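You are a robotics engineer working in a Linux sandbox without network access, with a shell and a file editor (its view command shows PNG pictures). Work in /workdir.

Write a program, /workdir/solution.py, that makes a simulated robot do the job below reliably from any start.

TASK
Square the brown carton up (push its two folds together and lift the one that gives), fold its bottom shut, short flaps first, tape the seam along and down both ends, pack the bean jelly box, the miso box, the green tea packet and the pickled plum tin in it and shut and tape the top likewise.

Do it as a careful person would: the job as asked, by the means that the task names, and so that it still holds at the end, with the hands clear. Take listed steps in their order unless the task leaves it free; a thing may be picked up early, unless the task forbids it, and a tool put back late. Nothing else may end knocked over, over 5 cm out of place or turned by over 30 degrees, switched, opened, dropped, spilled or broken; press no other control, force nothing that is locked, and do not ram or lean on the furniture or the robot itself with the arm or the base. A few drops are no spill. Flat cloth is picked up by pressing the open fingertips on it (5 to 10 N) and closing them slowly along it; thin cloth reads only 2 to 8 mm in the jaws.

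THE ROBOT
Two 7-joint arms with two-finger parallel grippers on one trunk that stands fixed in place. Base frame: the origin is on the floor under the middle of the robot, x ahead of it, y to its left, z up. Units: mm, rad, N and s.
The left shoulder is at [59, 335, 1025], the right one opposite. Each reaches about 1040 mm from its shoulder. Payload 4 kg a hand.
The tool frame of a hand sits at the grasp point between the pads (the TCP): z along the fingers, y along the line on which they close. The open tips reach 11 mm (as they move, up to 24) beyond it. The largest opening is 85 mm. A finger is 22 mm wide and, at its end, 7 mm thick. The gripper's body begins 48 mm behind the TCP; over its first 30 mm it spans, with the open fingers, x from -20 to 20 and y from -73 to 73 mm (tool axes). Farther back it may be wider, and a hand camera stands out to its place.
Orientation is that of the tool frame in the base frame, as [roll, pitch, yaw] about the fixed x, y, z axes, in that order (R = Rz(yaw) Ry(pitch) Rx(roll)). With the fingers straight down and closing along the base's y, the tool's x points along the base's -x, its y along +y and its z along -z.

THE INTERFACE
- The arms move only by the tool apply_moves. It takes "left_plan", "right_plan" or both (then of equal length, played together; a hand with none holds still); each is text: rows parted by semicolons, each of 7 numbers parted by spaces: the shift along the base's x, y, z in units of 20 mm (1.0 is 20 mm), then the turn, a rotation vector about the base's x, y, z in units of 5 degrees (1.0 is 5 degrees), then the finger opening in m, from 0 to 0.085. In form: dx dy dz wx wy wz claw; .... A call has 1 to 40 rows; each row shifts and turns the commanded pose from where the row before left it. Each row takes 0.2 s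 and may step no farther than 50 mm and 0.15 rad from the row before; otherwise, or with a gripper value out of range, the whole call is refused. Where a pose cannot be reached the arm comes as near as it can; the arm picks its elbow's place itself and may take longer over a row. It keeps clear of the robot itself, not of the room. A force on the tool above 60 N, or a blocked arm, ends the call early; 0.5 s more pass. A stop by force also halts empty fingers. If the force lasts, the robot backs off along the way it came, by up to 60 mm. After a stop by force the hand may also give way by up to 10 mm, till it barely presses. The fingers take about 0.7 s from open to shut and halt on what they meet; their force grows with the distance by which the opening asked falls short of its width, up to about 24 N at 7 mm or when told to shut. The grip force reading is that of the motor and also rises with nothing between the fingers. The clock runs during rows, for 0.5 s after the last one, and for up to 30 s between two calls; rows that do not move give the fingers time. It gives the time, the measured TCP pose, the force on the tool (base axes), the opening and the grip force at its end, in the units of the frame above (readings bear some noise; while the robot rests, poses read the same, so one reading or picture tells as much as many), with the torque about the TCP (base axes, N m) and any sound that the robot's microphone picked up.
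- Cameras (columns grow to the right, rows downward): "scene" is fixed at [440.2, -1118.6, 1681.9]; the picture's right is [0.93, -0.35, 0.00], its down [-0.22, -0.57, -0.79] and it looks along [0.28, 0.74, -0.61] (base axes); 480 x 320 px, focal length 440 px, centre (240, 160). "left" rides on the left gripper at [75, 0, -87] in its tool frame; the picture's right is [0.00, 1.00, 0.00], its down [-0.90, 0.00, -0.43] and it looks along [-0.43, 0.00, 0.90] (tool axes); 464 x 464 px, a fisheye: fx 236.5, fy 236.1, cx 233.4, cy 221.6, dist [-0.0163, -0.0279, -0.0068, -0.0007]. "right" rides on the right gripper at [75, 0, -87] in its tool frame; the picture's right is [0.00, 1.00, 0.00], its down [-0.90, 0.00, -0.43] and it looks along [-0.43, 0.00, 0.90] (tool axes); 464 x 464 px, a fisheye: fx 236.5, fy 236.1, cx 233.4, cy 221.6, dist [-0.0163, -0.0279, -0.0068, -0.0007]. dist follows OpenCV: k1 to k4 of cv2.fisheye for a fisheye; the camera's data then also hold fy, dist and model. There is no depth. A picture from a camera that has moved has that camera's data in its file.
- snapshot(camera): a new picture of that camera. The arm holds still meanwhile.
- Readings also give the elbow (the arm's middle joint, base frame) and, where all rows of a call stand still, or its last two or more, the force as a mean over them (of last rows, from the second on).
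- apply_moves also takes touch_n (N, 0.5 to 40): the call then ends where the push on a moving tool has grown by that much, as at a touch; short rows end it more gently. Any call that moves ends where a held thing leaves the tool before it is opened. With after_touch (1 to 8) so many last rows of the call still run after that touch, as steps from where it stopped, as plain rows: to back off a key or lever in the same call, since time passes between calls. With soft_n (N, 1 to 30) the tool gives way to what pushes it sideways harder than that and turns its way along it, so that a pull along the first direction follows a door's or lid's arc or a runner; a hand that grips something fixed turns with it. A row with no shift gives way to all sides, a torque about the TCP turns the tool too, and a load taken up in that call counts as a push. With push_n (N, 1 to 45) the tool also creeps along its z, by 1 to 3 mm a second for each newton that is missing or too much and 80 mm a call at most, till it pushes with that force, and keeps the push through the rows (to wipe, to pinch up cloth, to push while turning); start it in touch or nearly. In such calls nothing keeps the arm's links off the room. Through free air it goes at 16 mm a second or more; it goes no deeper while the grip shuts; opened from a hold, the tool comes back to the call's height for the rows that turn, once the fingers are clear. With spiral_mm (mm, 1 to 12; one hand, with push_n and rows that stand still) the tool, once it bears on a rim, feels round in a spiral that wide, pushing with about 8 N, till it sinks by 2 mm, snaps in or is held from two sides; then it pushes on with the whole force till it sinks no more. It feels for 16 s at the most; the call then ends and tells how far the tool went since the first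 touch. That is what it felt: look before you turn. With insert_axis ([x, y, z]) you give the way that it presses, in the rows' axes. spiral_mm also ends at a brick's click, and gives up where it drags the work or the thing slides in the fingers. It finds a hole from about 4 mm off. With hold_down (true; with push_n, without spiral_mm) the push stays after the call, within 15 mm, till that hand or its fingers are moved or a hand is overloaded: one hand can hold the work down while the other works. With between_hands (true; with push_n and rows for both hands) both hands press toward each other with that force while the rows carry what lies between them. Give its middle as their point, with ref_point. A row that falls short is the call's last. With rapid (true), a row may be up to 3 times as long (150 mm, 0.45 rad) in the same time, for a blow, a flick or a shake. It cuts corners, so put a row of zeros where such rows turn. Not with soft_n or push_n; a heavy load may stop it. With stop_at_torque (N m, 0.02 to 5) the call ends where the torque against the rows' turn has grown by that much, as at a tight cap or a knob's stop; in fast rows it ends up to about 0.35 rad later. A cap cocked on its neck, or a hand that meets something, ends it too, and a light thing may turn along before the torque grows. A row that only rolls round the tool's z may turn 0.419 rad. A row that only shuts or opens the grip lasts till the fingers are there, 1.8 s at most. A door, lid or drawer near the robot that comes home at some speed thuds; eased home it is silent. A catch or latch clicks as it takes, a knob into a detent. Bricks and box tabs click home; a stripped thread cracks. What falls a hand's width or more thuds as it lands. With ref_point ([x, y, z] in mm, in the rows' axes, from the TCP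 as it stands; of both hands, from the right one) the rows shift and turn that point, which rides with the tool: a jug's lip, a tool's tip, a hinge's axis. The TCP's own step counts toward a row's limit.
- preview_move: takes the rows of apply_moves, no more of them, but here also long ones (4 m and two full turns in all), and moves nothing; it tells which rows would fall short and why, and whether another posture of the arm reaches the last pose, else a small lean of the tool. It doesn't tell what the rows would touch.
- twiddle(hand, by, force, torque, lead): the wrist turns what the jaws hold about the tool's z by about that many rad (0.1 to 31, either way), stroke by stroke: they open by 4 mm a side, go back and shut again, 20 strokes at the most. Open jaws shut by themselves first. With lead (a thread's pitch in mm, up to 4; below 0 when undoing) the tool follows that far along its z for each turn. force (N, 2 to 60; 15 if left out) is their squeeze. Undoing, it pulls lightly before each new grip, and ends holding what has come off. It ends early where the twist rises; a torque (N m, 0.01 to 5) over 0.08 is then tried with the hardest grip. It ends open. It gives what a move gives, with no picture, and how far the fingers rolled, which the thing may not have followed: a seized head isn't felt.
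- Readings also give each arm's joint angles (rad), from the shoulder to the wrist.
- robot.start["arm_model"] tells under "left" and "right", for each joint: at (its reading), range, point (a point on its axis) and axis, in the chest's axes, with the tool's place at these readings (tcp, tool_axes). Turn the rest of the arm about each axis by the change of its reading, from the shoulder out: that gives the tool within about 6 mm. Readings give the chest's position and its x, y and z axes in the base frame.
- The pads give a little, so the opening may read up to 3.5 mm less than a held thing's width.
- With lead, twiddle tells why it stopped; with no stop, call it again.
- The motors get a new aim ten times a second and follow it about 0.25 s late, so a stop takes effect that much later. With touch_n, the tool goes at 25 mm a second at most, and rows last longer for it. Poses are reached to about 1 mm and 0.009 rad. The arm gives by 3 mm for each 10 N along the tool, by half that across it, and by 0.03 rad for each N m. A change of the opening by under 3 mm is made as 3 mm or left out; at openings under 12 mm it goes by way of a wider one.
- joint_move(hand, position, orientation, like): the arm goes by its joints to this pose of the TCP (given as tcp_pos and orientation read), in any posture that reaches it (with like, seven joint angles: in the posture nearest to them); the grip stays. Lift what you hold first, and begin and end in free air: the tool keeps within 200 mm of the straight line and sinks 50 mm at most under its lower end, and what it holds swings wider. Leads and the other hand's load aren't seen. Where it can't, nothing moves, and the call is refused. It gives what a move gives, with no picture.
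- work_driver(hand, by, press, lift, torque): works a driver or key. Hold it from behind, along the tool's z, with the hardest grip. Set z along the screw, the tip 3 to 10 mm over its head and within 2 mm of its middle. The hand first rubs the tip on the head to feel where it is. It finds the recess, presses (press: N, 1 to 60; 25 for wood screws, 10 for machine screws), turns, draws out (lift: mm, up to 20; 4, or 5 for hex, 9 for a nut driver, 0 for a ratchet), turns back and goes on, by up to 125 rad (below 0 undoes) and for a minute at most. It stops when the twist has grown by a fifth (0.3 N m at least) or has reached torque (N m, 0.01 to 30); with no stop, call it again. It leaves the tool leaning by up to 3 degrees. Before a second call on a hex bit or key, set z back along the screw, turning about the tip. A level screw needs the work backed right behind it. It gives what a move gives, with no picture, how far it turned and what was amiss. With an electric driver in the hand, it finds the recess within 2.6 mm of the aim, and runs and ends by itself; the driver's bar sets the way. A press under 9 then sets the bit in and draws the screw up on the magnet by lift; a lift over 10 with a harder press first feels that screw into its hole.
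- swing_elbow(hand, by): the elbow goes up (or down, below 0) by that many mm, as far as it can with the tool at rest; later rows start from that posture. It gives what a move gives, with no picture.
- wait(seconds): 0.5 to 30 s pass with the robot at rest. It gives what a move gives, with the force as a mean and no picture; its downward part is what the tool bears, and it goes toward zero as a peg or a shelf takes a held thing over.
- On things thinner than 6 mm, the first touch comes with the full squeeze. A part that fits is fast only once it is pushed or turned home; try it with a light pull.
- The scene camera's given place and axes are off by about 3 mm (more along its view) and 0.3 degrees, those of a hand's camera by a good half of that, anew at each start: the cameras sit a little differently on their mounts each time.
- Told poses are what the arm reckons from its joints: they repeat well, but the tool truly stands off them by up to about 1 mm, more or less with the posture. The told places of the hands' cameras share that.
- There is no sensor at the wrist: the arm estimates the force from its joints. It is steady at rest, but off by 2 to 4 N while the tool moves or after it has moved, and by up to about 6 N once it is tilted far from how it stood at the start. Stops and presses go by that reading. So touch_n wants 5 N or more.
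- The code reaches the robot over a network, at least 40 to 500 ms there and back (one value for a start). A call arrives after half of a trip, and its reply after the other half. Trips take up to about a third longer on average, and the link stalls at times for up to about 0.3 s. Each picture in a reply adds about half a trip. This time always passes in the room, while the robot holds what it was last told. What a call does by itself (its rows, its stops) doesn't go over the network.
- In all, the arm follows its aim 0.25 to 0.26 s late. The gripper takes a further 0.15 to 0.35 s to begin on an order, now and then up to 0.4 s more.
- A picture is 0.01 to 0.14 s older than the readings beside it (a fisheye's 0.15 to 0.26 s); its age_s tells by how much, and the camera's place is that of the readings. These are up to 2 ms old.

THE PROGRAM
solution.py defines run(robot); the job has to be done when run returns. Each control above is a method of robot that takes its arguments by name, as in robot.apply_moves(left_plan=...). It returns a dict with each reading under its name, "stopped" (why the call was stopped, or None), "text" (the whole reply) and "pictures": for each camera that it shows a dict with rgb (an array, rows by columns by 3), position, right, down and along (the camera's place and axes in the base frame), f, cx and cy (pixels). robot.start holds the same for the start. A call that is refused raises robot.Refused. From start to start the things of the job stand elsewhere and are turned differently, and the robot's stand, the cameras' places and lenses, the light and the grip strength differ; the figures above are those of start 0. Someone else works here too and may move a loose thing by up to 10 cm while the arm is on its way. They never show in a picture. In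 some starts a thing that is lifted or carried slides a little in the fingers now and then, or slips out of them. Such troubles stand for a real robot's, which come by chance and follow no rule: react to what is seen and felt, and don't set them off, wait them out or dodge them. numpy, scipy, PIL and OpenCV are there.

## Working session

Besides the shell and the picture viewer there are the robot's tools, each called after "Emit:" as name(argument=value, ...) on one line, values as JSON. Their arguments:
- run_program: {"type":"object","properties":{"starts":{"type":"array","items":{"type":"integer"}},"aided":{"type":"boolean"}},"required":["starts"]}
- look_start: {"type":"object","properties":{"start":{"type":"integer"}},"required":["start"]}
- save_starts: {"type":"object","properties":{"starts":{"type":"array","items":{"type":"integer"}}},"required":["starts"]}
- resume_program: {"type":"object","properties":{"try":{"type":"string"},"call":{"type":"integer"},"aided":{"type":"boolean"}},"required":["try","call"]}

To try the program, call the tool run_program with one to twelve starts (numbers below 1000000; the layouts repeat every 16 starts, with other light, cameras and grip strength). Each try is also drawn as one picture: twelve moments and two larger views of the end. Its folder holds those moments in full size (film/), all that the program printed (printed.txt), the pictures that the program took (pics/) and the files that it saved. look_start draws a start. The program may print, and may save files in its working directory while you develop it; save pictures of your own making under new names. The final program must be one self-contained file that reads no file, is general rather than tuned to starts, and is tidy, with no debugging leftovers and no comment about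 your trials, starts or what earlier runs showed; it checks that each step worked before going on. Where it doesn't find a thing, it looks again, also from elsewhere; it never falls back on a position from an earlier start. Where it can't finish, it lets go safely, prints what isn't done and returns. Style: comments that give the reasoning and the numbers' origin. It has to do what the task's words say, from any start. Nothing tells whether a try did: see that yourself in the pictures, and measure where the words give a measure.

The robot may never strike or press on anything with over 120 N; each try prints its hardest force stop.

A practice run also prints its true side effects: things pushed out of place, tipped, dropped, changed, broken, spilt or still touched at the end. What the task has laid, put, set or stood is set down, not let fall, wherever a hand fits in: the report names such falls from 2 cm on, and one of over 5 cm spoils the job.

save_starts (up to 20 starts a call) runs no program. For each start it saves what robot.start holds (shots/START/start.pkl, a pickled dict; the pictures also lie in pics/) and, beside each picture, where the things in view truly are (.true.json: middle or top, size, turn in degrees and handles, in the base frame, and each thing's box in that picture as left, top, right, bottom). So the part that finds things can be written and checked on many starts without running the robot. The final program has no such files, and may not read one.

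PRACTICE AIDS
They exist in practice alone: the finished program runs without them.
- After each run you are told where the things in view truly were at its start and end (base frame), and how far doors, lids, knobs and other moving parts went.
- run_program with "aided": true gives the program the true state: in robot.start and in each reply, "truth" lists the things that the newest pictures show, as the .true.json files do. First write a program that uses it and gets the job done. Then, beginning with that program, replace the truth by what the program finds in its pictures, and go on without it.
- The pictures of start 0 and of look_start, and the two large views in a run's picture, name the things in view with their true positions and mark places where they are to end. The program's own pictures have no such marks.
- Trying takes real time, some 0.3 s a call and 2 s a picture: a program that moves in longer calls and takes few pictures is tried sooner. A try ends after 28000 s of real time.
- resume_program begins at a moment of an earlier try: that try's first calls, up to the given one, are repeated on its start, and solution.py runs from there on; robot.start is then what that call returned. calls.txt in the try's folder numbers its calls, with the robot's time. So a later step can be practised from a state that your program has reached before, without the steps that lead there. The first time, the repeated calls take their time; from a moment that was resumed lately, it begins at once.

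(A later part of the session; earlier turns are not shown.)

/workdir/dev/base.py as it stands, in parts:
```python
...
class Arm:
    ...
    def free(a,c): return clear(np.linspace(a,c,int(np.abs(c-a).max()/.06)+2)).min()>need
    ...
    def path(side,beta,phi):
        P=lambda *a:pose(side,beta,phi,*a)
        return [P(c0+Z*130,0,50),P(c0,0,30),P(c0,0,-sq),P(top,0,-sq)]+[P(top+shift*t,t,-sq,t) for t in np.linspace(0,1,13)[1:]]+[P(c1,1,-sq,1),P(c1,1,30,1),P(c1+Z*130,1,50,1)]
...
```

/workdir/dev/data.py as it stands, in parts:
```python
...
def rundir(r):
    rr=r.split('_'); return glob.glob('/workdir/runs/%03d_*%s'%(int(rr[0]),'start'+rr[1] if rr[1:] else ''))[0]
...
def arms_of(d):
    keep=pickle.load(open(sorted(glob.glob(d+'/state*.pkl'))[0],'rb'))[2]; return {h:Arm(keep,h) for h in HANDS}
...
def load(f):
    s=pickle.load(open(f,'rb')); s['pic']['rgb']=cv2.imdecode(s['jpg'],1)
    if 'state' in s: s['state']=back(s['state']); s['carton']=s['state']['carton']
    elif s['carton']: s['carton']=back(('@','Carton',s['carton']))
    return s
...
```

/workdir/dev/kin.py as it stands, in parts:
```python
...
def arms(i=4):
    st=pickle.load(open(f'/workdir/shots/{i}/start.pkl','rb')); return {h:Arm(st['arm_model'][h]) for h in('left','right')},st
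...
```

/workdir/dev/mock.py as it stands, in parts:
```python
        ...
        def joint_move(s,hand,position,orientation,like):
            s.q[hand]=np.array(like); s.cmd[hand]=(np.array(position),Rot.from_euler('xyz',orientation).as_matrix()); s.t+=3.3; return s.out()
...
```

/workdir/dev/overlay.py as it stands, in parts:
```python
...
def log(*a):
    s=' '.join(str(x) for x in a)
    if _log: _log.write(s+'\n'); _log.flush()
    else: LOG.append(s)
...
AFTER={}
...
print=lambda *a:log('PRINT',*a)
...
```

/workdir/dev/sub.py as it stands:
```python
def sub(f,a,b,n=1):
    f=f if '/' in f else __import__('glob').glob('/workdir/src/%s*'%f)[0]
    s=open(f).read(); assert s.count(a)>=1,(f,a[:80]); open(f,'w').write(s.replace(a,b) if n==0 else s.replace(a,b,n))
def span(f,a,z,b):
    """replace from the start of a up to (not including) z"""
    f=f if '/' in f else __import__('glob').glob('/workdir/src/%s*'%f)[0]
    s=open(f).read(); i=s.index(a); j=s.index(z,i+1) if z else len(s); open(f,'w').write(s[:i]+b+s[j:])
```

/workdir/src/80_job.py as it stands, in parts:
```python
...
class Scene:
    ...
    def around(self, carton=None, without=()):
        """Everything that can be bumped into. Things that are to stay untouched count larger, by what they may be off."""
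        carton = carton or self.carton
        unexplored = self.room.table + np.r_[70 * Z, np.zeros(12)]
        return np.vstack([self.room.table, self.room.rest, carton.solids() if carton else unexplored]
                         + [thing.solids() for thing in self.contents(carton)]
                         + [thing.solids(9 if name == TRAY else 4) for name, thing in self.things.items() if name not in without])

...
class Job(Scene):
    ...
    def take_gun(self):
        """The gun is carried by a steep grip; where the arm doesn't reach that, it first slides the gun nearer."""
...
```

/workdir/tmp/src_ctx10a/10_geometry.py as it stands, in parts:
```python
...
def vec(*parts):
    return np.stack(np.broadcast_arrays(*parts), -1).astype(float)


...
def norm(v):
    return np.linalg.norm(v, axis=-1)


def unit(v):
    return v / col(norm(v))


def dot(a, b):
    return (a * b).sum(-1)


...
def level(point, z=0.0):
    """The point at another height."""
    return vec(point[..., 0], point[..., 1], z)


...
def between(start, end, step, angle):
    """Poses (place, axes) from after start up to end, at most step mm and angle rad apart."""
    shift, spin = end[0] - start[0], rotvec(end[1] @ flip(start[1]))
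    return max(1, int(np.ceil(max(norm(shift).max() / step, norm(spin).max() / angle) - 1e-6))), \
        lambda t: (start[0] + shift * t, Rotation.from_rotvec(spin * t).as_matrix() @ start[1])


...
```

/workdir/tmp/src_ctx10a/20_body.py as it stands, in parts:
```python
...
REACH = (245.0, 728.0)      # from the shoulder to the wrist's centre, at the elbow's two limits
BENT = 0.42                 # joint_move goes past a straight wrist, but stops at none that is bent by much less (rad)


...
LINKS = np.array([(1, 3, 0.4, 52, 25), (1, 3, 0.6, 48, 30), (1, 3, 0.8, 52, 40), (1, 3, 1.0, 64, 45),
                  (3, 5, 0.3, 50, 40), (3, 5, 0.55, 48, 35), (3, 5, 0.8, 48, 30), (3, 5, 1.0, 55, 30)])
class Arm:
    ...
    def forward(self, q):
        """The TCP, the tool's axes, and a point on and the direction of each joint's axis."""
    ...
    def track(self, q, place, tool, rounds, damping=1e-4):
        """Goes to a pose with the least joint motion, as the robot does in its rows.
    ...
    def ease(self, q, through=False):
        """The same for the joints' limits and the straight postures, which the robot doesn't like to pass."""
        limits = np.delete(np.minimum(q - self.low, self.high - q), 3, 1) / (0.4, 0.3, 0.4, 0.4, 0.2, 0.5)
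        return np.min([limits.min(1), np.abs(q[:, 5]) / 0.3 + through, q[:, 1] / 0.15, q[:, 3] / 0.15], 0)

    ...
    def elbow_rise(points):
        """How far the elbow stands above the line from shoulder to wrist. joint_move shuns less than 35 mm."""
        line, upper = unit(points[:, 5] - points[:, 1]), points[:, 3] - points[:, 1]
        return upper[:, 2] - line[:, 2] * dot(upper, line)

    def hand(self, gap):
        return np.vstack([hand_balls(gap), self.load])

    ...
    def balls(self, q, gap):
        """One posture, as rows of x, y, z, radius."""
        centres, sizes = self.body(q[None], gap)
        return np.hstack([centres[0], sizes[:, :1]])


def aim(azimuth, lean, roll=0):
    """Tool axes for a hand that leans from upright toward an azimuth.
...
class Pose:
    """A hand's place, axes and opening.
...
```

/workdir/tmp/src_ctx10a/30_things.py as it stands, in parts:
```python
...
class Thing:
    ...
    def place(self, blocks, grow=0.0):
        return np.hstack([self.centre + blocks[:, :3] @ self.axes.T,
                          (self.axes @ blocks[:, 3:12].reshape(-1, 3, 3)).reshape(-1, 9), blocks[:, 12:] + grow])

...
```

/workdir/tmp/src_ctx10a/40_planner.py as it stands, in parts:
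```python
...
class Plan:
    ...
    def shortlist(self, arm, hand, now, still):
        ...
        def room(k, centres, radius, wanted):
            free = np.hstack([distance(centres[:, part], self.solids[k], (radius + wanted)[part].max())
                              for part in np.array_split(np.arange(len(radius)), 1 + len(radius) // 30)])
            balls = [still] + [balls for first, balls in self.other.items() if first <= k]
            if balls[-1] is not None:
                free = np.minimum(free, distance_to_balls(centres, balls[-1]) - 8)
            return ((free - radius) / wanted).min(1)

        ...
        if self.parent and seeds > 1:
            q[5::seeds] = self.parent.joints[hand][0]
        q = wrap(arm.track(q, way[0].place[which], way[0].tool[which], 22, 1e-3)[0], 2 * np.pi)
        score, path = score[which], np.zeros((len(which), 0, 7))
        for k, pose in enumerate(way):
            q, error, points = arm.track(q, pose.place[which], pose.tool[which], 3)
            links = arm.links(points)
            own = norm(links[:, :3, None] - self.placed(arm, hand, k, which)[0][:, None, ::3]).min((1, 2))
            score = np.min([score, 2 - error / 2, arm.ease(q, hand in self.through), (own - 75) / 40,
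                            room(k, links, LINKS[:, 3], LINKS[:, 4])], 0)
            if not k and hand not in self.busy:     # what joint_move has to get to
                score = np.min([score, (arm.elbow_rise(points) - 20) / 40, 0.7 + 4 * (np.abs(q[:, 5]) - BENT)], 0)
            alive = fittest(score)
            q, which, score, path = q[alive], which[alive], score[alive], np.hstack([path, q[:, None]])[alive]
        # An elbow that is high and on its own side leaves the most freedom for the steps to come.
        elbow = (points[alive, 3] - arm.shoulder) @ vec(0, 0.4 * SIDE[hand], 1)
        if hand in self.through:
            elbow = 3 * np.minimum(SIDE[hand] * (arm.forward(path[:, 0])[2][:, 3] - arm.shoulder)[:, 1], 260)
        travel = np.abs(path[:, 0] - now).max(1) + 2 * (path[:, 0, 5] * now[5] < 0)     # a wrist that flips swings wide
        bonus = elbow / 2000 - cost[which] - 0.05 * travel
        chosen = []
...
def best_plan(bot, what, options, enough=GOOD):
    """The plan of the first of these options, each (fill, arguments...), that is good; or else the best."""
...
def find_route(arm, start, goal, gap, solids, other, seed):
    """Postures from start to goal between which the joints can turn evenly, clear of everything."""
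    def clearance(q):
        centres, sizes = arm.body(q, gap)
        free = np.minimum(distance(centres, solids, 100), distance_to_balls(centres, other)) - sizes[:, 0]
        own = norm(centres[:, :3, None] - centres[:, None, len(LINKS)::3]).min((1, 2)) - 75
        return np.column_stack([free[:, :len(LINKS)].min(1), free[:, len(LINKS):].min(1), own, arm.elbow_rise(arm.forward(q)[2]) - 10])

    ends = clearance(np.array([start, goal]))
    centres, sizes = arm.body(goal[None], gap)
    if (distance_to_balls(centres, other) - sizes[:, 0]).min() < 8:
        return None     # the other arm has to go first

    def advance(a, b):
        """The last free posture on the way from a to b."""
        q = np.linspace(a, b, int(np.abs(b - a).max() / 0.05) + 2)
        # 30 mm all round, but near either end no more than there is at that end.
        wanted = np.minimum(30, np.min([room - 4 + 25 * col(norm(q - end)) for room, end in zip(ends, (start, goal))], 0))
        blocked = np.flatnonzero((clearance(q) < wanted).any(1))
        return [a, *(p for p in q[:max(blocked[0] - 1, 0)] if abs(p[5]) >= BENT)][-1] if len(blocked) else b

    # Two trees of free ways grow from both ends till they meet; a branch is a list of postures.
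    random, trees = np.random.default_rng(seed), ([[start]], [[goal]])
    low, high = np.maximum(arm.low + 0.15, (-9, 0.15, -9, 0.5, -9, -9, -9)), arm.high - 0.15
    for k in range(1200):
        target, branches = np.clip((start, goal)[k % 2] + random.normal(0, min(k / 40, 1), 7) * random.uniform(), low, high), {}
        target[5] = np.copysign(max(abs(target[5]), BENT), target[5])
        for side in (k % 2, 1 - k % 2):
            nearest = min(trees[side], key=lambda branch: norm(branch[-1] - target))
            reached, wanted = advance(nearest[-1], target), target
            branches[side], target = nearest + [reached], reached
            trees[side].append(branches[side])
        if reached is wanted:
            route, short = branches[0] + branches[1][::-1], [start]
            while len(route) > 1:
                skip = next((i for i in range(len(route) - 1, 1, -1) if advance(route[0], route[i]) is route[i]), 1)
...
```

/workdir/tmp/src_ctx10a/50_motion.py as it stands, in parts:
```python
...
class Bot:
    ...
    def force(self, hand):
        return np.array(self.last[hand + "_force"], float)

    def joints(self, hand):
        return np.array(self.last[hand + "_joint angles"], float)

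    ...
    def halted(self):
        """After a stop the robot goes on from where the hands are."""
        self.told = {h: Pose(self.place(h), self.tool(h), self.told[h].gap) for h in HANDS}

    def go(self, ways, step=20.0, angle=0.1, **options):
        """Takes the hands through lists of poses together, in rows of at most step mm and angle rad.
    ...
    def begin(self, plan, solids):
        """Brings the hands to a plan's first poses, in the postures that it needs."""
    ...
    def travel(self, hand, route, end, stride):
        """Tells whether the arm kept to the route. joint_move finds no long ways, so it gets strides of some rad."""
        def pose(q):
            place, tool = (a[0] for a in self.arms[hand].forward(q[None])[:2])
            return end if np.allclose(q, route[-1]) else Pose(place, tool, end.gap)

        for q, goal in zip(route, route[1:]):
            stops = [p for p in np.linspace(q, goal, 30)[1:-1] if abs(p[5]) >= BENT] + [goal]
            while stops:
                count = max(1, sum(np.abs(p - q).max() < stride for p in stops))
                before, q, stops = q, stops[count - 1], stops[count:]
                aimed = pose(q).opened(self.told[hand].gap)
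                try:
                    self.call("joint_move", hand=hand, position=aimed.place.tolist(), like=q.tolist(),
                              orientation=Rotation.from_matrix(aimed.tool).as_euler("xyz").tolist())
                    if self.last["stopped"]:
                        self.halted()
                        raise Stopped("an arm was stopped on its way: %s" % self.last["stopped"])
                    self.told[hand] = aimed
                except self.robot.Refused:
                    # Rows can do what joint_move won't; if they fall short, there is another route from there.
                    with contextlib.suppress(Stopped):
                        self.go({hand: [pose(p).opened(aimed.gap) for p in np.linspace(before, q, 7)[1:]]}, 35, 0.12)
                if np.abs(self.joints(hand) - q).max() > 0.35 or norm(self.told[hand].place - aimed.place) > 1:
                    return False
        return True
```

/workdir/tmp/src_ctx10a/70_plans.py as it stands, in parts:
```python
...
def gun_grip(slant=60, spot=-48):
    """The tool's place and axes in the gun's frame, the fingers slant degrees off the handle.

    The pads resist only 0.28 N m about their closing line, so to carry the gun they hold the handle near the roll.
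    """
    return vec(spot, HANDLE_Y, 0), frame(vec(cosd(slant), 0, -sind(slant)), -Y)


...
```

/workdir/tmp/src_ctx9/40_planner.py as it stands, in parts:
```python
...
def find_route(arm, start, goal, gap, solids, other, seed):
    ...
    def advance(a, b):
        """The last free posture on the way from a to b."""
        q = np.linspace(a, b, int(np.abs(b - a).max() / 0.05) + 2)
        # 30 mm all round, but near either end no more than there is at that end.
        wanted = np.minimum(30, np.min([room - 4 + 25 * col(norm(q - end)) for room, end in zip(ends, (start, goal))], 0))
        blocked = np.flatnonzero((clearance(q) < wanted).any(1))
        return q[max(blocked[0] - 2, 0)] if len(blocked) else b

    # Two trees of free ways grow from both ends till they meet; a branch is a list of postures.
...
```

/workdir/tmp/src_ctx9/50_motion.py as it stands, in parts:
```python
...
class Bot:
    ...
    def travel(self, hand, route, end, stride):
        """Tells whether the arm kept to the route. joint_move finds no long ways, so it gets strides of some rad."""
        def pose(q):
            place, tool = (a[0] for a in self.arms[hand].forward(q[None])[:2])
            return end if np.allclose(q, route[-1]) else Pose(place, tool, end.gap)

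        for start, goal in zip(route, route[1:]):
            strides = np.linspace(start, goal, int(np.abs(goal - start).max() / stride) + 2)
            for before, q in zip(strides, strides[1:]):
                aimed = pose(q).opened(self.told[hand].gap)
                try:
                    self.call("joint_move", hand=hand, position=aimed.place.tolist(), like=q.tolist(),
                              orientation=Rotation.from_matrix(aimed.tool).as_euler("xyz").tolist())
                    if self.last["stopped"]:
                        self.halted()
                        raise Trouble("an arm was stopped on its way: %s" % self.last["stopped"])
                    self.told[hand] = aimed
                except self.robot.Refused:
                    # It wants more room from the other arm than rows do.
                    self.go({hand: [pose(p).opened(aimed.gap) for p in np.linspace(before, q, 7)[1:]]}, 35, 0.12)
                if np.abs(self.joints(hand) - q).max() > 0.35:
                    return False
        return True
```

```bash
cd /workdir && cat > tmp/x_jm.py <<'E'

def jm_test(self):
    b=self.bot; S=self.around(); arm=b.arms['right']
    b.begin(best_plan(b,'aside',[(plan_aside,'left',Pose(vec(300,450,1150),aim(180,0),85),S,b.balls('right'))]),S); self.take_gun()
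    R=lambda v:np.round(v,2).tolist()
    def pose(q): return Pose(*(a[0] for a in arm.forward(np.array(q)[None])[:2]),0)
    def extra(r): return ' | '.join(l for l in r['text'].split('\n') if l and not l.startswith(('clock','left_','right_','chest','left joints','right joints','stops so far')))[:400]
    def jm(*q):
        p=pose(q)
        try:
            r=b.robot.joint_move(hand='right',position=p.place.tolist(),like=list(q),orientation=Rotation.from_matrix(p.tool).as_euler('xyz').tolist()); b.last={**b.last,**r}; b.halted()
            log('jm',q,'->',R(b.joints('right')),np.round(b.place('right')-p.place),np.round(b.force('right')),r['stopped'],extra(r))
        except b.robot.Refused as e: log('jm',q,'REF',str(e)[:300])
    def rows(*q):
        q0=b.joints('right'); ps=[pose(x) for x in np.linspace(q0,q,9)[1:]]; m=q0[None]
        for p in ps:
            n,line=between(tuple(a[0] for a in arm.forward(m)[:2]),(p.place,p.tool),10,.03)
            for t in np.linspace(0,1,n+1)[1:]: m=arm.track(m,*line(t),3)[0]
        try: b.go({'right':ps},30,.1)
        except Trouble as e: log('T',e)
        log('rows',q,'->',R(b.joints('right')),'model',R(m[0]),np.round(b.place('right')-ps[-1].place))
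    def swing(by):
        r=b.robot.swing_elbow(hand='right',by=by); b.last={**b.last,**r}; log('swing',by,R(b.joints('right')),extra(r))
    jm(.23,1.,-.4,.66,-.33,.68,.48); jm(.21,1.12,-.56,.67,-.62,.44,.46); jm(.16,1.09,-.98,.7,-1.91,-.47,.44); jm(.29,1.15,-.09,.8,-1.42,.33,-.26)
    jm(.31,.99,-.88,.63,-1.97,.07,.36); jm(.19,1.03,-.65,.67,-2.15,.25,.32); jm(.21,1.0,-.56,.8,-.62,.44,.46)
    jm(.2,.9,-.6,1.1,0,.45,.3); jm(.2,.9,-.6,1.1,0,-.45,.3); jm(.2,.9,-.6,1.1,-1.,-.45,.3); jm(.16,1.09,-.98,.7,-1.91,-.47,.44)
    jm(.2,.9,-.6,1.1,-1.,-.45,.3); jm(.2,.9,-.6,1.1,-1.,.45,.3); jm(.2,.9,-.6,1.1,-1.5,.45,.3); jm(.2,.9,-.6,1.1,-1.5,-.45,.3); jm(.2,.9,-.6,1.1,0,-.45,.3); jm(.2,.9,-.6,1.1,0,.45,.3)
    rows(.2,.9,-.6,1.1,0,-.45,.3); rows(.2,.9,-.6,1.1,0,.45,.3); rows(.2,.9,-.6,1.1,-.6,.45,.3); rows(.2,.9,-.6,1.1,-.6,-.45,.3); swing(-40); swing(40)
AFTER[0]=jm_test
E
python3 dev/build.py --last 0 --extra tmp/x_jm.py
```

```text
(no output)
```

Emit:
run_program(starts=[125], aided=true)

```text
start 125: the program ran to its end; ended at 115 s after 49 calls; force stops 0; side effects: tape gun is still touched; picture: runs/064_start125/film.png
truly, at the start (base frame, mm): brown carton middle [626.0, 336.0, 742.0], turned -45.0 degrees; bean jelly box middle [489.0, 560.0, 758.0], turned -45.0 degrees; brown carton inside top [594.0, 304.0, 818.0], turned -45.0 degrees; miso box middle [406.0, 533.0, 764.0], turned -45.0 degrees; green tea packet middle [348.0, 475.0, 762.0], turned -45.0 degrees; pickled plum tin middle [443.0, 434.0, 765.0], turned -45.0 degrees; green tray middle [431.0, 502.0, 747.0], turned -45.0 degrees; tea towel middle [539.0, 727.0, 757.0], its own corners [[476.0, 845.0, 741.0], [522.0, 759.0, 741.0], [527.0, 585.0, 741.0], [652.0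, 761.0, 741.0]], 30% lying open; brown carton left top flap middle [661.0, 421.0, 748.0], turned to 0.0 degrees (shut 90.0, open 0.0); brown carton left wall middle [601.0, 361.0, 748.0], turned to 2.0 degrees (shut 90.0, open 0.0); brown carton front top flap middle [689.0, 399.0, 742.0], turned to 0.0 degrees (shut 90.0, open 0.0); brown carton left bottom flap middle [541.0, 301.0, 748.0], turned to 0.0 degrees (shut 90.0, open 0.0); brown carton front bottom flap middle [563.0, 273.0, 742.0], turned to 0.0 degrees (shut 90.0, open 0.0)
truly, at the end (base frame, mm): brown carton middle [626.0, 336.0, 742.0], turned -45.0 degrees; bean jelly box middle [489.0, 560.0, 758.0], turned -45.0 degrees; brown carton inside top [594.0, 304.0, 818.0], turned -45.0 degrees; miso box middle [406.0, 533.0, 764.0], turned -45.0 degrees; green tea packet middle [348.0, 475.0, 762.0], turned -45.0 degrees; pickled plum tin middle [443.0, 434.0, 765.0], turned -45.0 degrees; red tape gun middle [924.0, 48.0, 1218.0], turned -16.0 degrees
truly, parts that move: brown carton left top flap turns from 90 (shut) to 0 (open) degrees: 0 at the start, 0 to 0 on the way, 0 at the end; brown carton left wall turns from 90 (shut) to 0 (open) degrees: 2 at the start, 2 to 2 on the way, 2 at the end; brown carton front top flap turns from 90 (shut) to 0 (open) degrees: 0 at the start, 0 to 0 on the way, 0 at the end; brown carton left bottom flap turns from 90 (shut) to 0 (open) degrees: 0 at the start, 0 to 0 on the way, 0 at the end; brown carton front bottom flap turns from 90 (shut) to 0 (open) degrees: 0 at the start, 0 to 0 on the way, 0 at the end; brown carton right bottom flap turns from 90 (shut) to 0 (open) degrees: -0 at the start, -0 to -0 on the way, -0 at the end; brown carton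 back bottom flap turns from 90 (shut) to 0 (open) degrees: 0 at the start, 0 to 0 on the way, 0 at the end; brown carton back wall turns from 90 (shut) to 0 (open) degrees: 178 at the start, 178 to 178 on the way, 178 at the end
```

```bash
cd /workdir; grep -E "^(jm|rows|swing|T |CRASH)" runs/064*/log.txt | cut -c1-420
```

```text
jm (0.23, 1.0, -0.4, 0.66, -0.33, 0.68, 0.48) -> [0.23, 1.0, -0.4, 0.66, -0.33, 0.68, 0.48] [ 1.  0. -0.] [ 0. -1. -4.] None 
jm (0.21, 1.12, -0.56, 0.67, -0.62, 0.44, 0.46) -> [0.22, 1.12, -0.55, 0.66, -0.63, 0.44, 0.46] [1. 0. 0.] [ 0. -1. -4.] None 
jm (0.16, 1.09, -0.98, 0.7, -1.91, -0.47, 0.44) REF it found no way there; nothing moved
jm (0.29, 1.15, -0.09, 0.8, -1.42, 0.33, -0.26) -> [0.3, 1.15, -0.08, 0.79, -1.41, 0.34, -0.29] [ 0. -1. -0.] [ 1.  0. -3.] None 
jm (0.31, 0.99, -0.88, 0.63, -1.97, 0.07, 0.36) REF it found no way there; nothing moved
jm (0.19, 1.03, -0.65, 0.67, -2.15, 0.25, 0.32) -> [0.2, 1.16, -0.58, 0.68, -2.03, 0.25, 0.2] [  26.   11. -150.] [ 1. -2.  2.] stopped (right hand): the arm was blocked; the commanded pose is now the measured one stopped (right hand): the arm was blocked; the commanded pose is now the measured one
jm (0.21, 1.0, -0.56, 0.8, -0.62, 0.44, 0.46) -> [0.21, 1.41, -0.55, 0.69, -1.99, 0.27, 0.17] [ 119.  -55. -202.] [0. 0. 2.] stopped (right hand): the arm was blocked; the commanded pose is now the measured one stopped (right hand): the arm was blocked; the commanded pose is now the measured one
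jm (0.2, 0.9, -0.6, 1.1, 0, 0.45, 0.3) REF it found no way there; nothing moved
jm (0.2, 0.9, -0.6, 1.1, 0, -0.45, 0.3) REF it found no way there; nothing moved
jm (0.2, 0.9, -0.6, 1.1, -1.0, -0.45, 0.3) REF it found no way there; nothing moved
jm (0.16, 1.09, -0.98, 0.7, -1.91, -0.47, 0.44) -> [0.2, 1.33, -0.68, 0.71, -1.95, -0.05, 0.22] [  27.   19. -196.] [ 2. -1. -2.] stopped (right hand): the arm was blocked; the commanded pose is now the measured one stopped (right hand): the arm was blocked; the commanded pose is now the measured one
jm (0.2, 0.9, -0.6, 1.1, -1.0, -0.45, 0.3) -> [0.22, 0.89, -0.55, 1.1, -1.01, -0.43, 0.27] [ 1.  1. -4.] [ 0.  1. -4.] None 
jm (0.2, 0.9, -0.6, 1.1, -1.0, 0.45, 0.3) -> [0.2, 0.9, -0.61, 1.09, -0.97, 0.45, 0.27] [ 0. -0.  0.] [ 1. -0. -4.] None 
jm (0.2, 0.9, -0.6, 1.1, -1.5, 0.45, 0.3) -> [0.2, 0.9, -0.59, 1.1, -1.52, 0.46, 0.32] [ 0. -1. -0.] [ 0. -1. -5.] None 
jm (0.2, 0.9, -0.6, 1.1, -1.5, -0.45, 0.3) REF it found no way there; nothing moved
jm (0.2, 0.9, -0.6, 1.1, 0, -0.45, 0.3) REF it found no way there; nothing moved
jm (0.2, 0.9, -0.6, 1.1, 0, 0.45, 0.3) -> [0.21, 0.89, -0.58, 1.1, -0.04, 0.46, 0.32] [ 0. -0.  0.] [ 1.  1. -3.] None 
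rows (0.2, 0.9, -0.6, 1.1, 0, -0.45, 0.3) -> [0.22, 0.9, -0.56, 1.1, 0.01, -0.46, 0.26] model [0.19, 0.91, -0.63, 1.1, -0.01, -0.45, 0.33] [-0.  1. -0.]
rows (0.2, 0.9, -0.6, 1.1, 0, 0.45, 0.3) -> [0.21, 0.9, -0.58, 1.1, -0.03, 0.45, 0.32] model [0.19, 0.9, -0.62, 1.1, 0.03, 0.45, 0.28] [ 0. -0. -0.]
rows (0.2, 0.9, -0.6, 1.1, -0.6, 0.45, 0.3) -> [0.14, 0.95, -0.78, 1.09, -0.3, 0.41, 0.11] model [0.14, 0.95, -0.77, 1.1, -0.3, 0.41, 0.11] [0. 1. 0.]
rows (0.2, 0.9, -0.6, 1.1, -0.6, -0.45, 0.3) -> [0.3, 0.86, -0.36, 1.1, -0.52, -0.39, 0.04] model [0.29, 0.86, -0.38, 1.11, -0.54, -0.39, 0.08] [ 0.  1. -1.]
swing -40 [0.13, 0.96, -0.82, 1.09, -0.61, -0.52, 0.48] 
swing 40 [0.3, 0.86, -0.36, 1.1, -0.55, -0.38, 0.07] 
```

```bash
cd /workdir && cat > tmp/a7.py <<'E'
import sys,re; sys.path.insert(0,'dev')
from data import *
arm=arms_of(rundir('61_0'))['right']
grip=gun_grip(51,-52); gc=(vec(15,0,0)-grip[0])@grip[1]
def M(q,gun=.4):
    P,T,pts,ax=arm.forward(np.atleast_2d(q)); s=arm.shoulder
    m=1.98*(pts[:,3]-s)+1.93*(pts[:,5]-s)+1.06*(P-s)+gun*(P+T@gc-s)
    return np.abs(dot(np.cross(m,Z),ax[:,1]))*9.81/1000, norm(level(P-s)), norm(level(pts[:,5]-s))
if __name__=='__main__':
  D=[x for f in glob.glob('runs/063*/jm.pkl') for x in pickle.load(open(f,'rb'))]
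  np.set_printoptions(precision=1,suppress=True,linewidth=200)
  for q0,q1,r in D[:50]:
    m=M(np.linspace(q0,q1,7))[0]
    print(m,'REF' if r is None else 'ok' if np.abs(r-q1).max()<.1 else 'BLK %.1f'%M(r)[0][0],'dq2 %.2f'%(q1[1]-q0[1]))
  print(M([.16,1.09,-.98,.7,-1.91,-.47,.44]),M([ 0.25, 1.1, -0.24 ,0.66 ,-0.03 ,0.93, 0.5 ]))
E
python3 tmp/a7.py | awk 'NR<=14 || NR>=34'
```

```text
[32.1 32.1 32.1 32.  32.  31.9 31.8] ok dq2 -0.10
[31.8 32.  32.2 32.4 32.6 32.8 33. ] ok dq2 0.12
[33. 33. 33. 33. 33. 33. 33.] ok dq2 -0.00
[33.  33.2 33.3 33.3 33.2 32.9 32.3] REF dq2 -0.03
[33.  33.2 33.4 33.6 33.8 33.9 34. ] ok dq2 0.02
[34.  33.9 33.7 33.4 32.9 32.4 31.7] BLK 34.3 dq2 -0.15
[34.3 34.1 33.9 33.6 33.3 33.  32.6] BLK 34.8 dq2 -0.14
[34.8 34.7 34.3 33.8 33.  32.  30.8] BLK 34.7 dq2 -0.38
[34.7 34.3 33.7 32.9 32.  30.8 29.5] BLK 33.5 dq2 -0.33
[33.5 33.8 34.2 34.4 34.6 34.6 34.4] REF dq2 -0.24
[33.5 33.2 33.  32.8 32.5 32.3 32.1] ok dq2 -0.26
[32.1 33.  33.7 34.3 34.4 34.3 33.8] REF dq2 0.02
[32.1 32.3 32.4 32.5 32.7 32.8 32.8] ok dq2 -0.02
[32.8 33.4 33.9 34.2 34.4 34.3 34.2] BLK 35.5 dq2 0.05
[34.1 34.3 34.4 34.5 34.4 34.2 34. ] REF dq2 -0.29
[34.1 33.8 33.5 33.1 32.5 31.9 31.1] BLK 32.7 dq2 -0.30
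[32.7 32.8 32.6 32.3 31.9 31.2 30.4] ok dq2 -0.32
[30.6 30.8 31.  31.2 31.4 31.5 31.6] ok dq2 0.12
[31.6 31.3 31.1 30.8 30.4 30.1 29.6] ok dq2 -0.17
[29.7 30.6 31.4 32.  32.5 32.7 32.7] REF dq2 0.13
[29.7 30.4 31.1 31.7 32.2 32.7 33.2] ok dq2 0.08
[33.2 32.8 32.4 31.8 31.2 30.5 29.8] ok dq2 -0.06
[29.9 31.  32.  32.8 33.5 34.  34.4] ok dq2 0.13
[34.7 34.4 34.  33.5 32.8 32.  31.1] REF dq2 -0.20
[34.7 34.4 34.2 33.8 33.4 33.  32.4] BLK 34.8 dq2 -0.08
[34.8 34.8 34.7 34.5 34.2 33.8 33.3] BLK 34.6 dq2 -0.29
[34.6 34.6 34.4 33.9 33.3 32.5 31.5] REF dq2 -0.37
[34.6 34.6 34.4 34.  33.4 32.6 31.6] BLK 34.4 dq2 -0.32
[34.4 34.7 34.8 34.7 34.5 34.1 33.6] BLK 34.9 dq2 -0.32
[34.9 35.1 35.  34.8 34.3 33.6 32.7] BLK 35.0 dq2 -0.41
(array([32.3]), array([941.2]), array([656.7])) (array([32.]), array([822.2]), array([683.3]))
```

```bash
cd /workdir && cp -r src tmp/src_ctx11a && python3 - <<'E'
import sys; sys.path.insert(0,'dev')
from sub import *
sub('20','''BENT = 0.42                 # joint_move goes past a straight wrist, but stops at none that is bent by much less (rad)
''','''BENT = 0.42                 # a wrist that is bent by this much (rad) is well clear of straight
''')
sub('20','''    def hand(self, gap):
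''','''    def spare(self, points, place):
        """The torque (N m) that the shoulder has left. With the arm's masses (kg) put at the elbow, the wrist
        and the TCP, it sags from 34 on; that takes the tape gun's 0.4 kg at the end of a nearly level arm.
        """
        elbow, wrist, tcp = points[:, 3] - self.shoulder, points[:, 5] - self.shoulder, place - self.shoulder
        return 34 - 9.81e-3 * dot(2.0 * elbow + 1.9 * wrist + (1.5 if len(self.load) else 1.1) * tcp, unit(level(elbow)))

    def hand(self, gap):
''')
sub('40','''            score = np.min([score, 2 - error / 2, arm.ease(q, hand in self.through), (own - 75) / 40,
                            room(k, links, LINKS[:, 3], LINKS[:, 4])], 0)
            if not k and hand not in self.busy:     # what joint_move has to get to
                score = np.min([score, (arm.elbow_rise(points) - 20) / 40, 0.7 + 4 * (np.abs(q[:, 5]) - BENT)], 0)
''','''            score = np.min([score, 2 - error / 2, arm.ease(q, k and hand in self.through), (own - 75) / 40,
                            arm.spare(points, pose.place[which]) / 2, room(k, links, LINKS[:, 3], LINKS[:, 4])], 0)
            if not k and hand not in self.busy:     # what joint_move has to get to
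                score = np.minimum(score, (arm.elbow_rise(points) - 20) / 40)
''')
sub('40','''        return np.column_stack([free[:, :len(LINKS)].min(1), free[:, len(LINKS):].min(1), own, arm.elbow_rise(arm.forward(q)[2]) - 10])

    ends = clearance(np.array([start, goal]))
''','''        place, _, points, _ = arm.forward(q)
        return np.column_stack([free[:, :len(LINKS)].min(1), free[:, len(LINKS):].min(1), own,
                                arm.elbow_rise(points) - 10, 15 * arm.spare(points, place)])

    random, ends = np.random.default_rng(seed), clearance(np.array([start, goal]))
''')
sub('40','''        return None     # the other arm has to go first

''','''        return None     # the other arm has to go first
    if len(arm.load) and start[5] * goal[5] < 0:
        # With a load, joint_move seldom takes a wrist through straight. Rows do, if it bends in the elbow's plane.
        for k in range(300):
            passage = np.tile((start + goal) / 2 + random.normal(0, 0.1 + k / 500, 7), (18, 1))
            passage[:, 4], passage[:, 5] = 0, np.sign(start[5]) * np.linspace(BENT, -BENT, 18)
            if clearance(passage).min() > 40 and arm.ease(passage, True).min() >= 1 and passage[0, 3] > 0.9:
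                legs = [find_route(arm, a, b, gap, solids, other, seed) for a, b in ((start, passage[0]), (passage[-1], goal))]
                return legs[0] + legs[1] if all(legs) else None
        return None

''')
sub('40','''        return [a, *(p for p in q[:max(blocked[0] - 1, 0)] if abs(p[5]) >= BENT)][-1] if len(blocked) else b
''','''        return q[max(blocked[0] - 2, 0)] if len(blocked) else b
''')
sub('40','''    random, trees = np.random.default_rng(seed), ([[start]], [[goal]])
''','''    trees = [[start]], [[goal]]
''')
sub('40','''        target[5] = np.copysign(max(abs(target[5]), BENT), target[5])
''','''        if len(arm.load):
            target[5] = np.copysign(max(abs(target[5]), BENT), start[5])
''')
sub('50','''            stops = [p for p in np.linspace(q, goal, 30)[1:-1] if abs(p[5]) >= BENT] + [goal]
            while stops:
                count = max(1, sum(np.abs(p - q).max() < stride for p in stops))
                before, q, stops = q, stops[count - 1], stops[count:]
''','''            stops = np.linspace(start, goal, int(np.abs(goal - start).max() / stride) + 2)
            for before, q in zip(stops, stops[1:]):
''')
sub('50','for q, goal in zip(route, route[1:]):','for start, goal in zip(route, route[1:]):')
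E
cat tmp/sp1.txt | cut -c1-200; cat dev/spots.py; cat dev/mock.py | cut -c1-240
```

```text
11  652  250 -30 s1 | fs0.57* fs1.00 fl0.37* fl1.00 st1.00 tt1.00 ts1.00  | r 1.00 0.60 0.67 0.24 1.00 0.75 | 0.89 0.05 0.71 (58s)
        0.57 l reach start0 ; 0.57 l still fold6 link7 ; 0.84 l fold12 [   0    0 -165] s13
        0.37 apart fold14 [   0    0 -205]-[  58   34 -152] ; 0.95 l catch3 [ -7 -46   7] s22
 3  367 -573 -21 s1 | fs1.00 fs1.00 fl0.78 fl1.00 tt1.00 ts0.89  | l 1.00 0.11 0.91 0.39 0.36 0.51 | 0.71 0.48 0.00 (30s)
10  607  222 -30 s1 | fs1.00 fs1.00 fl0.95* fl1.00 st1.00 tt1.00 ts1.00  | r 1.00 0.36 0.90 0.87 0.69 0.93 | 0.42 0.60 0.64 (38s)
13  628  200 -30 s1 | fs0.50* fs1.00 fl0.96* fl1.00 st1.00 tt1.00 ts1.00  | r 0.88 0.52 0.70 0.23 1.00 1.00 | 0.43 0.61 0.61 (31s)
        0.50 l still fold6 link7 ; 0.51 l reach start0
 8  349 -516 -12 s1 | fs1.00 fs1.00 fl0.97 fl1.00 tt1.00 ts0.92  | l 1.00 0.20 0.94 0.57 0.00 0.47 | 0.88 0.00 1.00 (20s)
12  331 -540 -18 s1 | fs1.00 fs1.00 no way to fold a long flap |  (28s)
        -0.21 apart hold43 link7-link0 ; 0.49 l reach fold13 ; 0.59 l ease turn27[ 1.1  1.  -0.4  1.2  1.3  0.2 -0.8]
        -1.18 apart fold12 link7-link1 ; 0.76 l reach fold13 ; 0.98 r catch3 [-7 46  7] s22
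 0  611 -116 -42 s1 | fs1.00 fs1.00 fl0.97 fl1.00 tt1.00 ts1.00  | l 0.71 0.07 0.48 0.05 0.02 0.29 | 0.36 0.64 0.53 (10s)
 4  609  -13 -30 s1 | fs1.00 fs1.00 fl0.98 fl1.00 tt1.00 ts1.00  | l 0.62 0.22 0.82 0.44 0.05 0.18 | 0.24 0.67 0.78 (9s)
 9  607 -156 -48 s1 | fs1.00 fs0.98 fl0.97 fl1.00 tt1.00 ts1.00  | l 0.82 0.20 0.97 0.42 0.07 0.74 | 0.28 0.65 0.61 (14s)
11  652  250 -30 s2 |  no way to fold a short flap |  (2s)
        0.08 l still fold2 link5 ; 0.08 l reach start0 ; 0.40 l fold12 [ 70 -12 -90] s19
        -1.13 l fold9 [ -7 -25 -27] s13 ; -0.73 l still fold2 link5 ; 0.22 l reach start0
 3  367 -573 -21 s2 | fs1.00 fs1.00 fl0.84 fl1.00 tt1.00 ts0.89  | l 1.00 0.11 0.30 0.62 0.21 0.33 | 0.63 0.45 0.00 (15s)
10  607  222 -30 s2 | fs0.77 fs1.00 fl0.99* fl1.00 st1.00 tt1.00 ts1.00  | r 0.79 0.58 0.57 0.03 0.97 0.13 | 0.26 0.68 0.82 (30s)
13  628  200 -30 s2 |  no way to fold a short flap |  (3s)
        0.14 l reach start0 ; 0.20 l still fold2 link5
        -0.27 l leave12 [  87   12 -107] s22 ; -0.18 l ease fold7[ 0.5  0.7  0.2  1.2  0.3  1.  -3.1] ; -0.17 l still fold2 link5
 8  349 -516 -12 s2 | fs1.00 fs1.00 fl0.96 fl1.00 tt1.00 ts0.91  | l 0.97 0.23 1.00 0.35 0.50 0.44 | 0.42 0.62 0.72 (26s)
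12  331 -540 -18 s2 | fs0.99 fs1.00 fl0.90 fl1.00 tt1.00 ts0.69  | l 0.85 0.17 1.00 0.27 0.60 1.00 | 0.60 0.54 1.00 (83s)
        0.69 r ease down50[-2.8  1.6 -1.8  2.   0.2  1.7 -0.8] ; 0.75 l ease brace24[ 1.1  0.9 -0.2  1.2  0.4  0.2 -0.2]
 0  611 -116 -42 s2 | fs1.00 fs1.00 fl0.95 fl1.00 tt1.00 ts1.00  | l 1.00 0.00 0.67 0.00 0.14 0.90 | 0.43 0.60 0.61 (55s)
 4  609  -13 -30 s2 | fs1.00 fs1.00 fl0.97 fl1.00 tt1.00 ts1.00  | l 0.74 0.25 0.40 0.87 0.04 0.85 | 0.37 0.64 0.65 (17s)
 9  607 -156 -48 s2 | fs1.00 fs1.00 fl0.95 fl1.00 tt1.00 ts1.00  | l 0.55 0.22 0.92 0.55 0.20 1.00 | 0.39 0.61 0.86 (14s)
 3  368 -570 -12 s1 | fs1.00 fs1.00 no way to fold a long flap |  (16s)
        -6.41 l ease turn37[ 1.2  1.8  0.6 -1.   0.2  1.3  5.5] ; -3.11 apart fold12 link7-link0 ; -1.11 l hold43 link7 s10
        -1.10 apart fold14 link7-link0 ; -0.02 l reach fold13 ; 0.23 l catch3 link3 s7
 3  368 -570 -21 s1 | fs1.00 fs1.00 fl0.97 fl1.00 tt1.00 ts0.90  | l 1.00 0.12 0.28 0.42 0.02 0.99 | 0.56 0.00 1.00 (70s)
 3  368 -570 -30 s1 | fs1.00 fs1.00 fl0.95 fl1.00 tt1.00 no way to tape the seam | l 0.98 0.12 0.33 0.52 0.44 0.63 | 0.47 0.60 0.51 (52s)
        0.08 r down50 [-77   0 -45] s10 ; 0.13 l let go63 link3 s1 ; 0.31 r reach start0
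 3  340 -598 -12 s1 | fs1.00 fs1.00 no way to fold a long flap |  (14s)
        -6.45 l ease turn37[ 1.6  1.9 -0.3 -1.  -2.5 -1.1 -0.2] ; -2.71 apart fold11 link7-link0 ; -2.17 l fold16 link6 s10
        -2.86 apart fold13 link7-link0 ; -0.84 l reach fold13 ; -0.81 l ease spread41[ 1.5  1.5 -0.6 -0.1  1.   1.1  2.6]
 3  340 -598 -21 s1 | fs1.00 fs1.00 no way to fold a long flap |  (23s)
        0.10 l reach fold14 ; 0.14 l ease fold13[ 1.3  1.3 -0.8  0.4  1.5  1.   3. ] ; 0.22 apart fold14 link7-link0
        0.13 l reach spread42 ; 0.14 l fold16 link7 s10 ; 0.27 apart fold13 link7-link0
 3  340 -598 -30 s1 | fs1.00 fs1.00 fl0.89 fl1.00 tt1.00 ts0.74  | l 1.00 0.09 0.29 0.00 0.00 0.78 | 0.62 0.06 1.00 (27s)
 3  308 -626 -12 s1 | fs1.00 fs1.00 no way to fold a long flap |  (17s)
        right reach 500 ; left reach 0
        right reach 500 ; left reach 0
 3  308 -626 -21 s1 | fs1.00 fs0.97 no way to fold a long flap |  (18s)
        -2.90 apart fold13 link7-link0 ; -1.70 l spread42 link7 s10 ; -0.62 l reach fold13
        -5.38 l ease turn32[ 1.2  1.7  1.  -0.8 -0.3  1.1 -1.8] ; -2.82 apart fold13 link7-link0 ; -0.87 l reach fold14
 3  308 -626 -30 s1 | fs0.96 fs1.00 no way to fold a long flap |  (35s)
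        0.29 l reach fold14 ; 0.29 l fold16 link7 s10 ; 0.39 l ease turn36[1.4 1.1 0.  0.9 0.4 0.1 2.6]
        0.19 l reach fold13 ; 0.29 l ease turn37[ 1.3  1.1 -0.1  0.8  0.3  0.3  2.9] ; 0.35 apart fold14 link7-link0
"""plan scores for steps 5..7 at given spots: spots.py name 'python list of (layout,x,y,seam,seed)' (x None = own choice)"""
import sys,os; sys.path.insert(0,'/workdir/dev'); os.environ['STAND']='1'
from mock import *
def one(a):
    i,x,y,seam,seed=a[:5]; last=a[5] if len(a)>5 else 7; G,r=make(i,99); t=time.time(); job=G['Job'](r); job.bot.random=np.random.default_rng(seed); job.survey(); job.choose_spot()
    if x is not None: job.spot,job.seam=np.array([x,y,740.]),seam
    job.carton=G['Carton'](job.spot,G['turn'](G['Z'],job.seam),90).resting(); out=[]; draws=''
    try:
        for k,f in ((5,job.fold_three),(6,job.fold_last),(7,job.tape)):
            if k>last: break
            f()
            if k==5:
                p=next(iter(job.folds.values())); hp=next(iter(job.folds)); ho=G['OTHER'][hp]
                draws=hp[0]+' '+' '.join('%.2f'%d[p.best[hp]] for d in p.draws[:6])+' | '+' '.join('%.2f'%d[p.best[ho]] for d in p.draws[6:9])
    except G['Trouble'] as e: out.append(str(e))
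    L=G['LOG']; sc=[l.split()[1][0]+l.split()[3][0]+re.search(r'=(\d\.\d\d)',l).group(1)+('*' if l.count(' 0.')+l.count(' -')+l.count(' reach')+l.count(' 1.')>1 else '') for l in L if l.startswith(' plan')]
    why=[l.strip()[5:150] for l in L if 'why' in l]
    return '%2d %4.0f %4.0f %3.0f s%d | %s %s | %s (%.0fs)'%(i,*job.spot[:2],job.seam,seed,' '.join(sc),' '.join(out),draws,time.time()-t)+''.join('\n        '+w for w in why[-2:])
if __name__=='__main__':
    from multiprocessing import Pool
    with open('/workdir/tmp/%s.txt'%sys.argv[1],'w') as f:
        for s in Pool(2).imap(one,eval(sys.argv[2])): f.write(s+'\n'); f.flush()
import sys,json,pickle,glob,re,time,os; sys.path.insert(0,'/workdir/dev'); os.environ['OMP_NUM_THREADS']=os.environ['OPENBLAS_NUM_THREADS']='1'
import numpy as np, build
from scipy.spatial.transform import Rotation as Rot
def make(i,last=99,noise=0,seed=0):
    G={}; exec(compile(build.dev(last,verbose=False,mock=True),'sol','exec'),G); st=pickle.load(open(f'/workdir/shots/{i}/start.pkl','rb')); rng=np.random.default_rng(seed)
    class R:
        class Refused(Exception): pass
        def __init__(s):
            s.start=st; s.arm={h:G['Arm'](st,h) for h in G['HANDS']}; s.q={h:np.array(st[h+'_joint angles']) for h in s.arm}; s.g={h:85 for h in s.arm}; s.t=0
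            s.cmd={h:(np.array(st[h+'_tcp_pos']),Rot.from_euler('xyz',st[h+'_orientation']).as_matrix()) for h in s.arm}
        def out(s):
            o=dict(text='',stopped=None,clock=s.t)
            for h in s.arm: o.update({h+'_tcp_pos':s.cmd[h][0],h+'_orientation':Rot.from_matrix(s.cmd[h][1]).as_euler('xyz'),h+'_finger_gap':s.g[h],h+'_force':[0,0,0],h+'_joint angles':s.q[h],h+'_finger_force':0})
            return o
        def apply_moves(s,**k):
            for h in s.arm:
                if h+'_plan' in k:
                    rows=np.array([[float(x) for x in r.split()] for r in k[h+'_plan'].split(';')])
                    for r in rows:
                        s.cmd[h]=(s.cmd[h][0]+r[:3]*20,Rot.from_rotvec(np.radians(r[3:6]*5)).as_matrix()@s.cmd[h][1]); s.g[h]=max(r[6]*1000,20*(h in G['JOB'][0].bot.carrying))
                        s.q[h]=s.arm[h].track(s.q[h][None],*s.cmd[h],2)[0][0]
            s.t+=len(rows)*.2+.8; return s.out()
        def wait(s,seconds): s.t+=seconds; return s.out()
        def joint_move(s,hand,position,orientation,like):
            s.q[hand]=np.array(like); s.cmd[hand]=(np.array(position),Rot.from_euler('xyz',orientation).as_matrix()); s.t+=3.3; return s.out()
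    J=G['Job']; L=json.load(open(f'/workdir/dev/layouts/{i}.json')); T=L['T']
    def survey(s):
        s.room=G['Room'](np.array(L['room'][0]),L['room'][1]); tt=G['true_thing']
        s.things={t.name:t for t in [tt(n,T[n]) for n in ('red tape gun','green tray',*G['GOODS'])]}
        s.carton=G['truth_carton'](T,None); s.carton.flaps=np.nan_to_num(s.carton.flaps)
    J.survey=survey
    if os.environ.get('STAND'):
        def stand(s): s.carton=G['Carton'](s.spot,G['turn'](G['Z'],s.seam),90).resting()
        J.square=stand; qt=J.quarter_turn; J.quarter_turn=lambda s,i,e=None:qt(s,i,e) if i else None
    for n in dir(J):
        if n.startswith('see_'): setattr(J,n,lambda s,*a,**k:90 if 0 else True)
        if n.startswith('check_'): setattr(J,n,lambda s,*a,**k:True)
    J.see_flaps=lambda s,w:s.carton.flaps[1,w].min()
    return G,R()
def one(a):
    i,last=a; G,r=make(i,last); t=time.time(); G['run'](r); open(f'/workdir/tmp/mock{i}.txt','w').write('\n'.join(G['LOG'])+'\n'); L=G['LOG']
    sc=[];k=None
    for l in L:
        if l.startswith('=='): k=l.split()[1]
        if l.startswith(' plan'):
            v=float(re.search(r'=(\d\.\d\d)',l).group(1))
            if v<.65: sc.append('%s:%s=%.2f'%(k,l.split()[1],v))
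    f=max([n for n,l in enumerate(L) if 'PLAN FAIL' in l],default=None); sc+=['SLID']*sum('plan slide' in l for l in L)
    return '%2d %s %s | %s (%.0fs)'%(i,next((l.strip() for l in L if 'spot' in l),''),' '.join(sc),L[-1][:700],time.time()-t)+(''.join('\n     '+l[:250] for l in L[f:-1]) if f and 'no way' in L[-1] or "get at" in L[-1] else '')
if __name__=='__main__':
    from multiprocessing import Pool
    ids=[int(x) for x in sys.argv[1].split(',')] if sys.argv[1]!='all' else range(16); last=int(sys.argv[2]) if len(sys.argv)>2 else 99
    for s in Pool(2).imap(one,[(i,last) for i in ids]): print(s,flush=True)
```

```bash
cd /workdir && for d in runs/05[789]* runs/060*; do [ -f $d/log.txt ] && grep -A4 -E " squeeze " $d/log.txt | grep -E "squeeze|crack|raise" | cut -c11-110 | sed "s|^|$(basename $d | sed 's/start//') |" ; done | grep -A2 -E "^(057_312|059_312|058_312|060_312|060_302|05._30[078]|05._315) +.*squeeze" | head -40; ls runs | sed -n '/^05[5-9]/p' | tr '\n' ' '
```

```text
059_300 3 squeeze   L e[12  9  0] F[11 10  1] g0 R e[-5 -8  2] F[ -8 -10   1] g38 
059_300 8 crack     L e[12  8  0] F[10  8  1] g0 R e[-6 -8  3] F[-11 -11   2] g39 
059_300 6 raise     L e[0 0 1] F[6 0 2] g0 R e[ 1  1 13] F[-4  1 32] g40 
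--
059_307 9 squeeze   L e[12  9  0] F[ 6 10  2] g0 R e[-6 -7  2] F[-10 -13   0] g39 
059_307 4 crack     L e[12  8  0] F[7 7 2] g0 R e[-7 -7  3] F[-10 -11   0] g39 
059_307 3 raise     L e[1 0 0] F[-2  0  1] g0 R e[ 2  0 14] F[-2 -2 32] g41 
059_308 0 squeeze   L e[ 3 14  0] F[ 1 14  1] g0 R e[  0 -11   0] F[ -1 -15   2] g38 
059_308 5 crack     L e[ 3 10  0] F[ 2 11  0] g0 R e[ 0 -8  1] F[  0 -11   2] g38 
059_308 3 raise     L e[-1  0  0] F[ 2  1 -4] g0 R e[-1  3 14] F[-2 -3 19] g40 
--
059_315 4 squeeze   L e[-5  9  0] F[-8 11  1] g0 R e[ 10 -13  -1] F[  8 -12   4] g38 
059_315 9 crack     L e[-3  6  0] F[-4  8  0] g0 R e[ 8 -8  2] F[ 7 -8  2] g38 
059_315 7 raise     L e[-1  0  0] F[ 0  2 -4] g0 R e[ 1  3 15] F[ 3  0 12] g38 
--
060_302 2 squeeze   L e[ 4 12  0] F[ 0 16  4] g0 R e[  0 -13   0] F[  1 -14   0] g38 
060_302 7 crack     L e[3 8 0] F[ 1 11  2] g0 R e[ 0 -9  2] F[  0 -10   3] g38 
060_302 5 raise     L e[1 0 0] F[3 4 0] g0 R e[ 1  4 13] F[ 0 -1 18] g40 
060_312 4 squeeze   L e[12  8  1] F[ 9 11  1] g0 R e[-5 -8  1] F[-10  -9   0] g40 
060_312 9 crack     L e[12  7  1] F[ 9 10  0] g0 R e[-4 -8  2] F[-10 -11   2] g40 
060_312 8 raise     L e[18  5 15] F[ 0  0 -2] g0 R e[-21 -43 -20] F[-1  0  1] g36 stopped in row 39 (right h
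060_312 2 squeeze   L e[-2 -3  4] F[-1  0  2] g0 R e[0 0 1] F[ 0 -1  2] g36 
060_312 8 squeeze   L e[12  9 -1] F[ 9 10 -2] g0 R e[-4 -7  1] F[-11 -10   1] g40 
060_312 3 crack     L e[10  7 -1] F[ 7  7 -2] g0 R e[-2 -4  1] F[-7 -7  2] g38 
060_312 2 raise     L e[0 0 0] F[ 2  2 -3] g0 R e[ 1  1 11] F[ 1 -3 35] g44 
055_start101 055_start102 055_start110 056_start101 057_start102 058_start112 058_start122 058_start125 058_start131 059_start112 059_start122 059_start125 059_start300 059_start301 059_start302 059_start307 059_start308 059_start309 059_start312 059_start315 059_start9 
```

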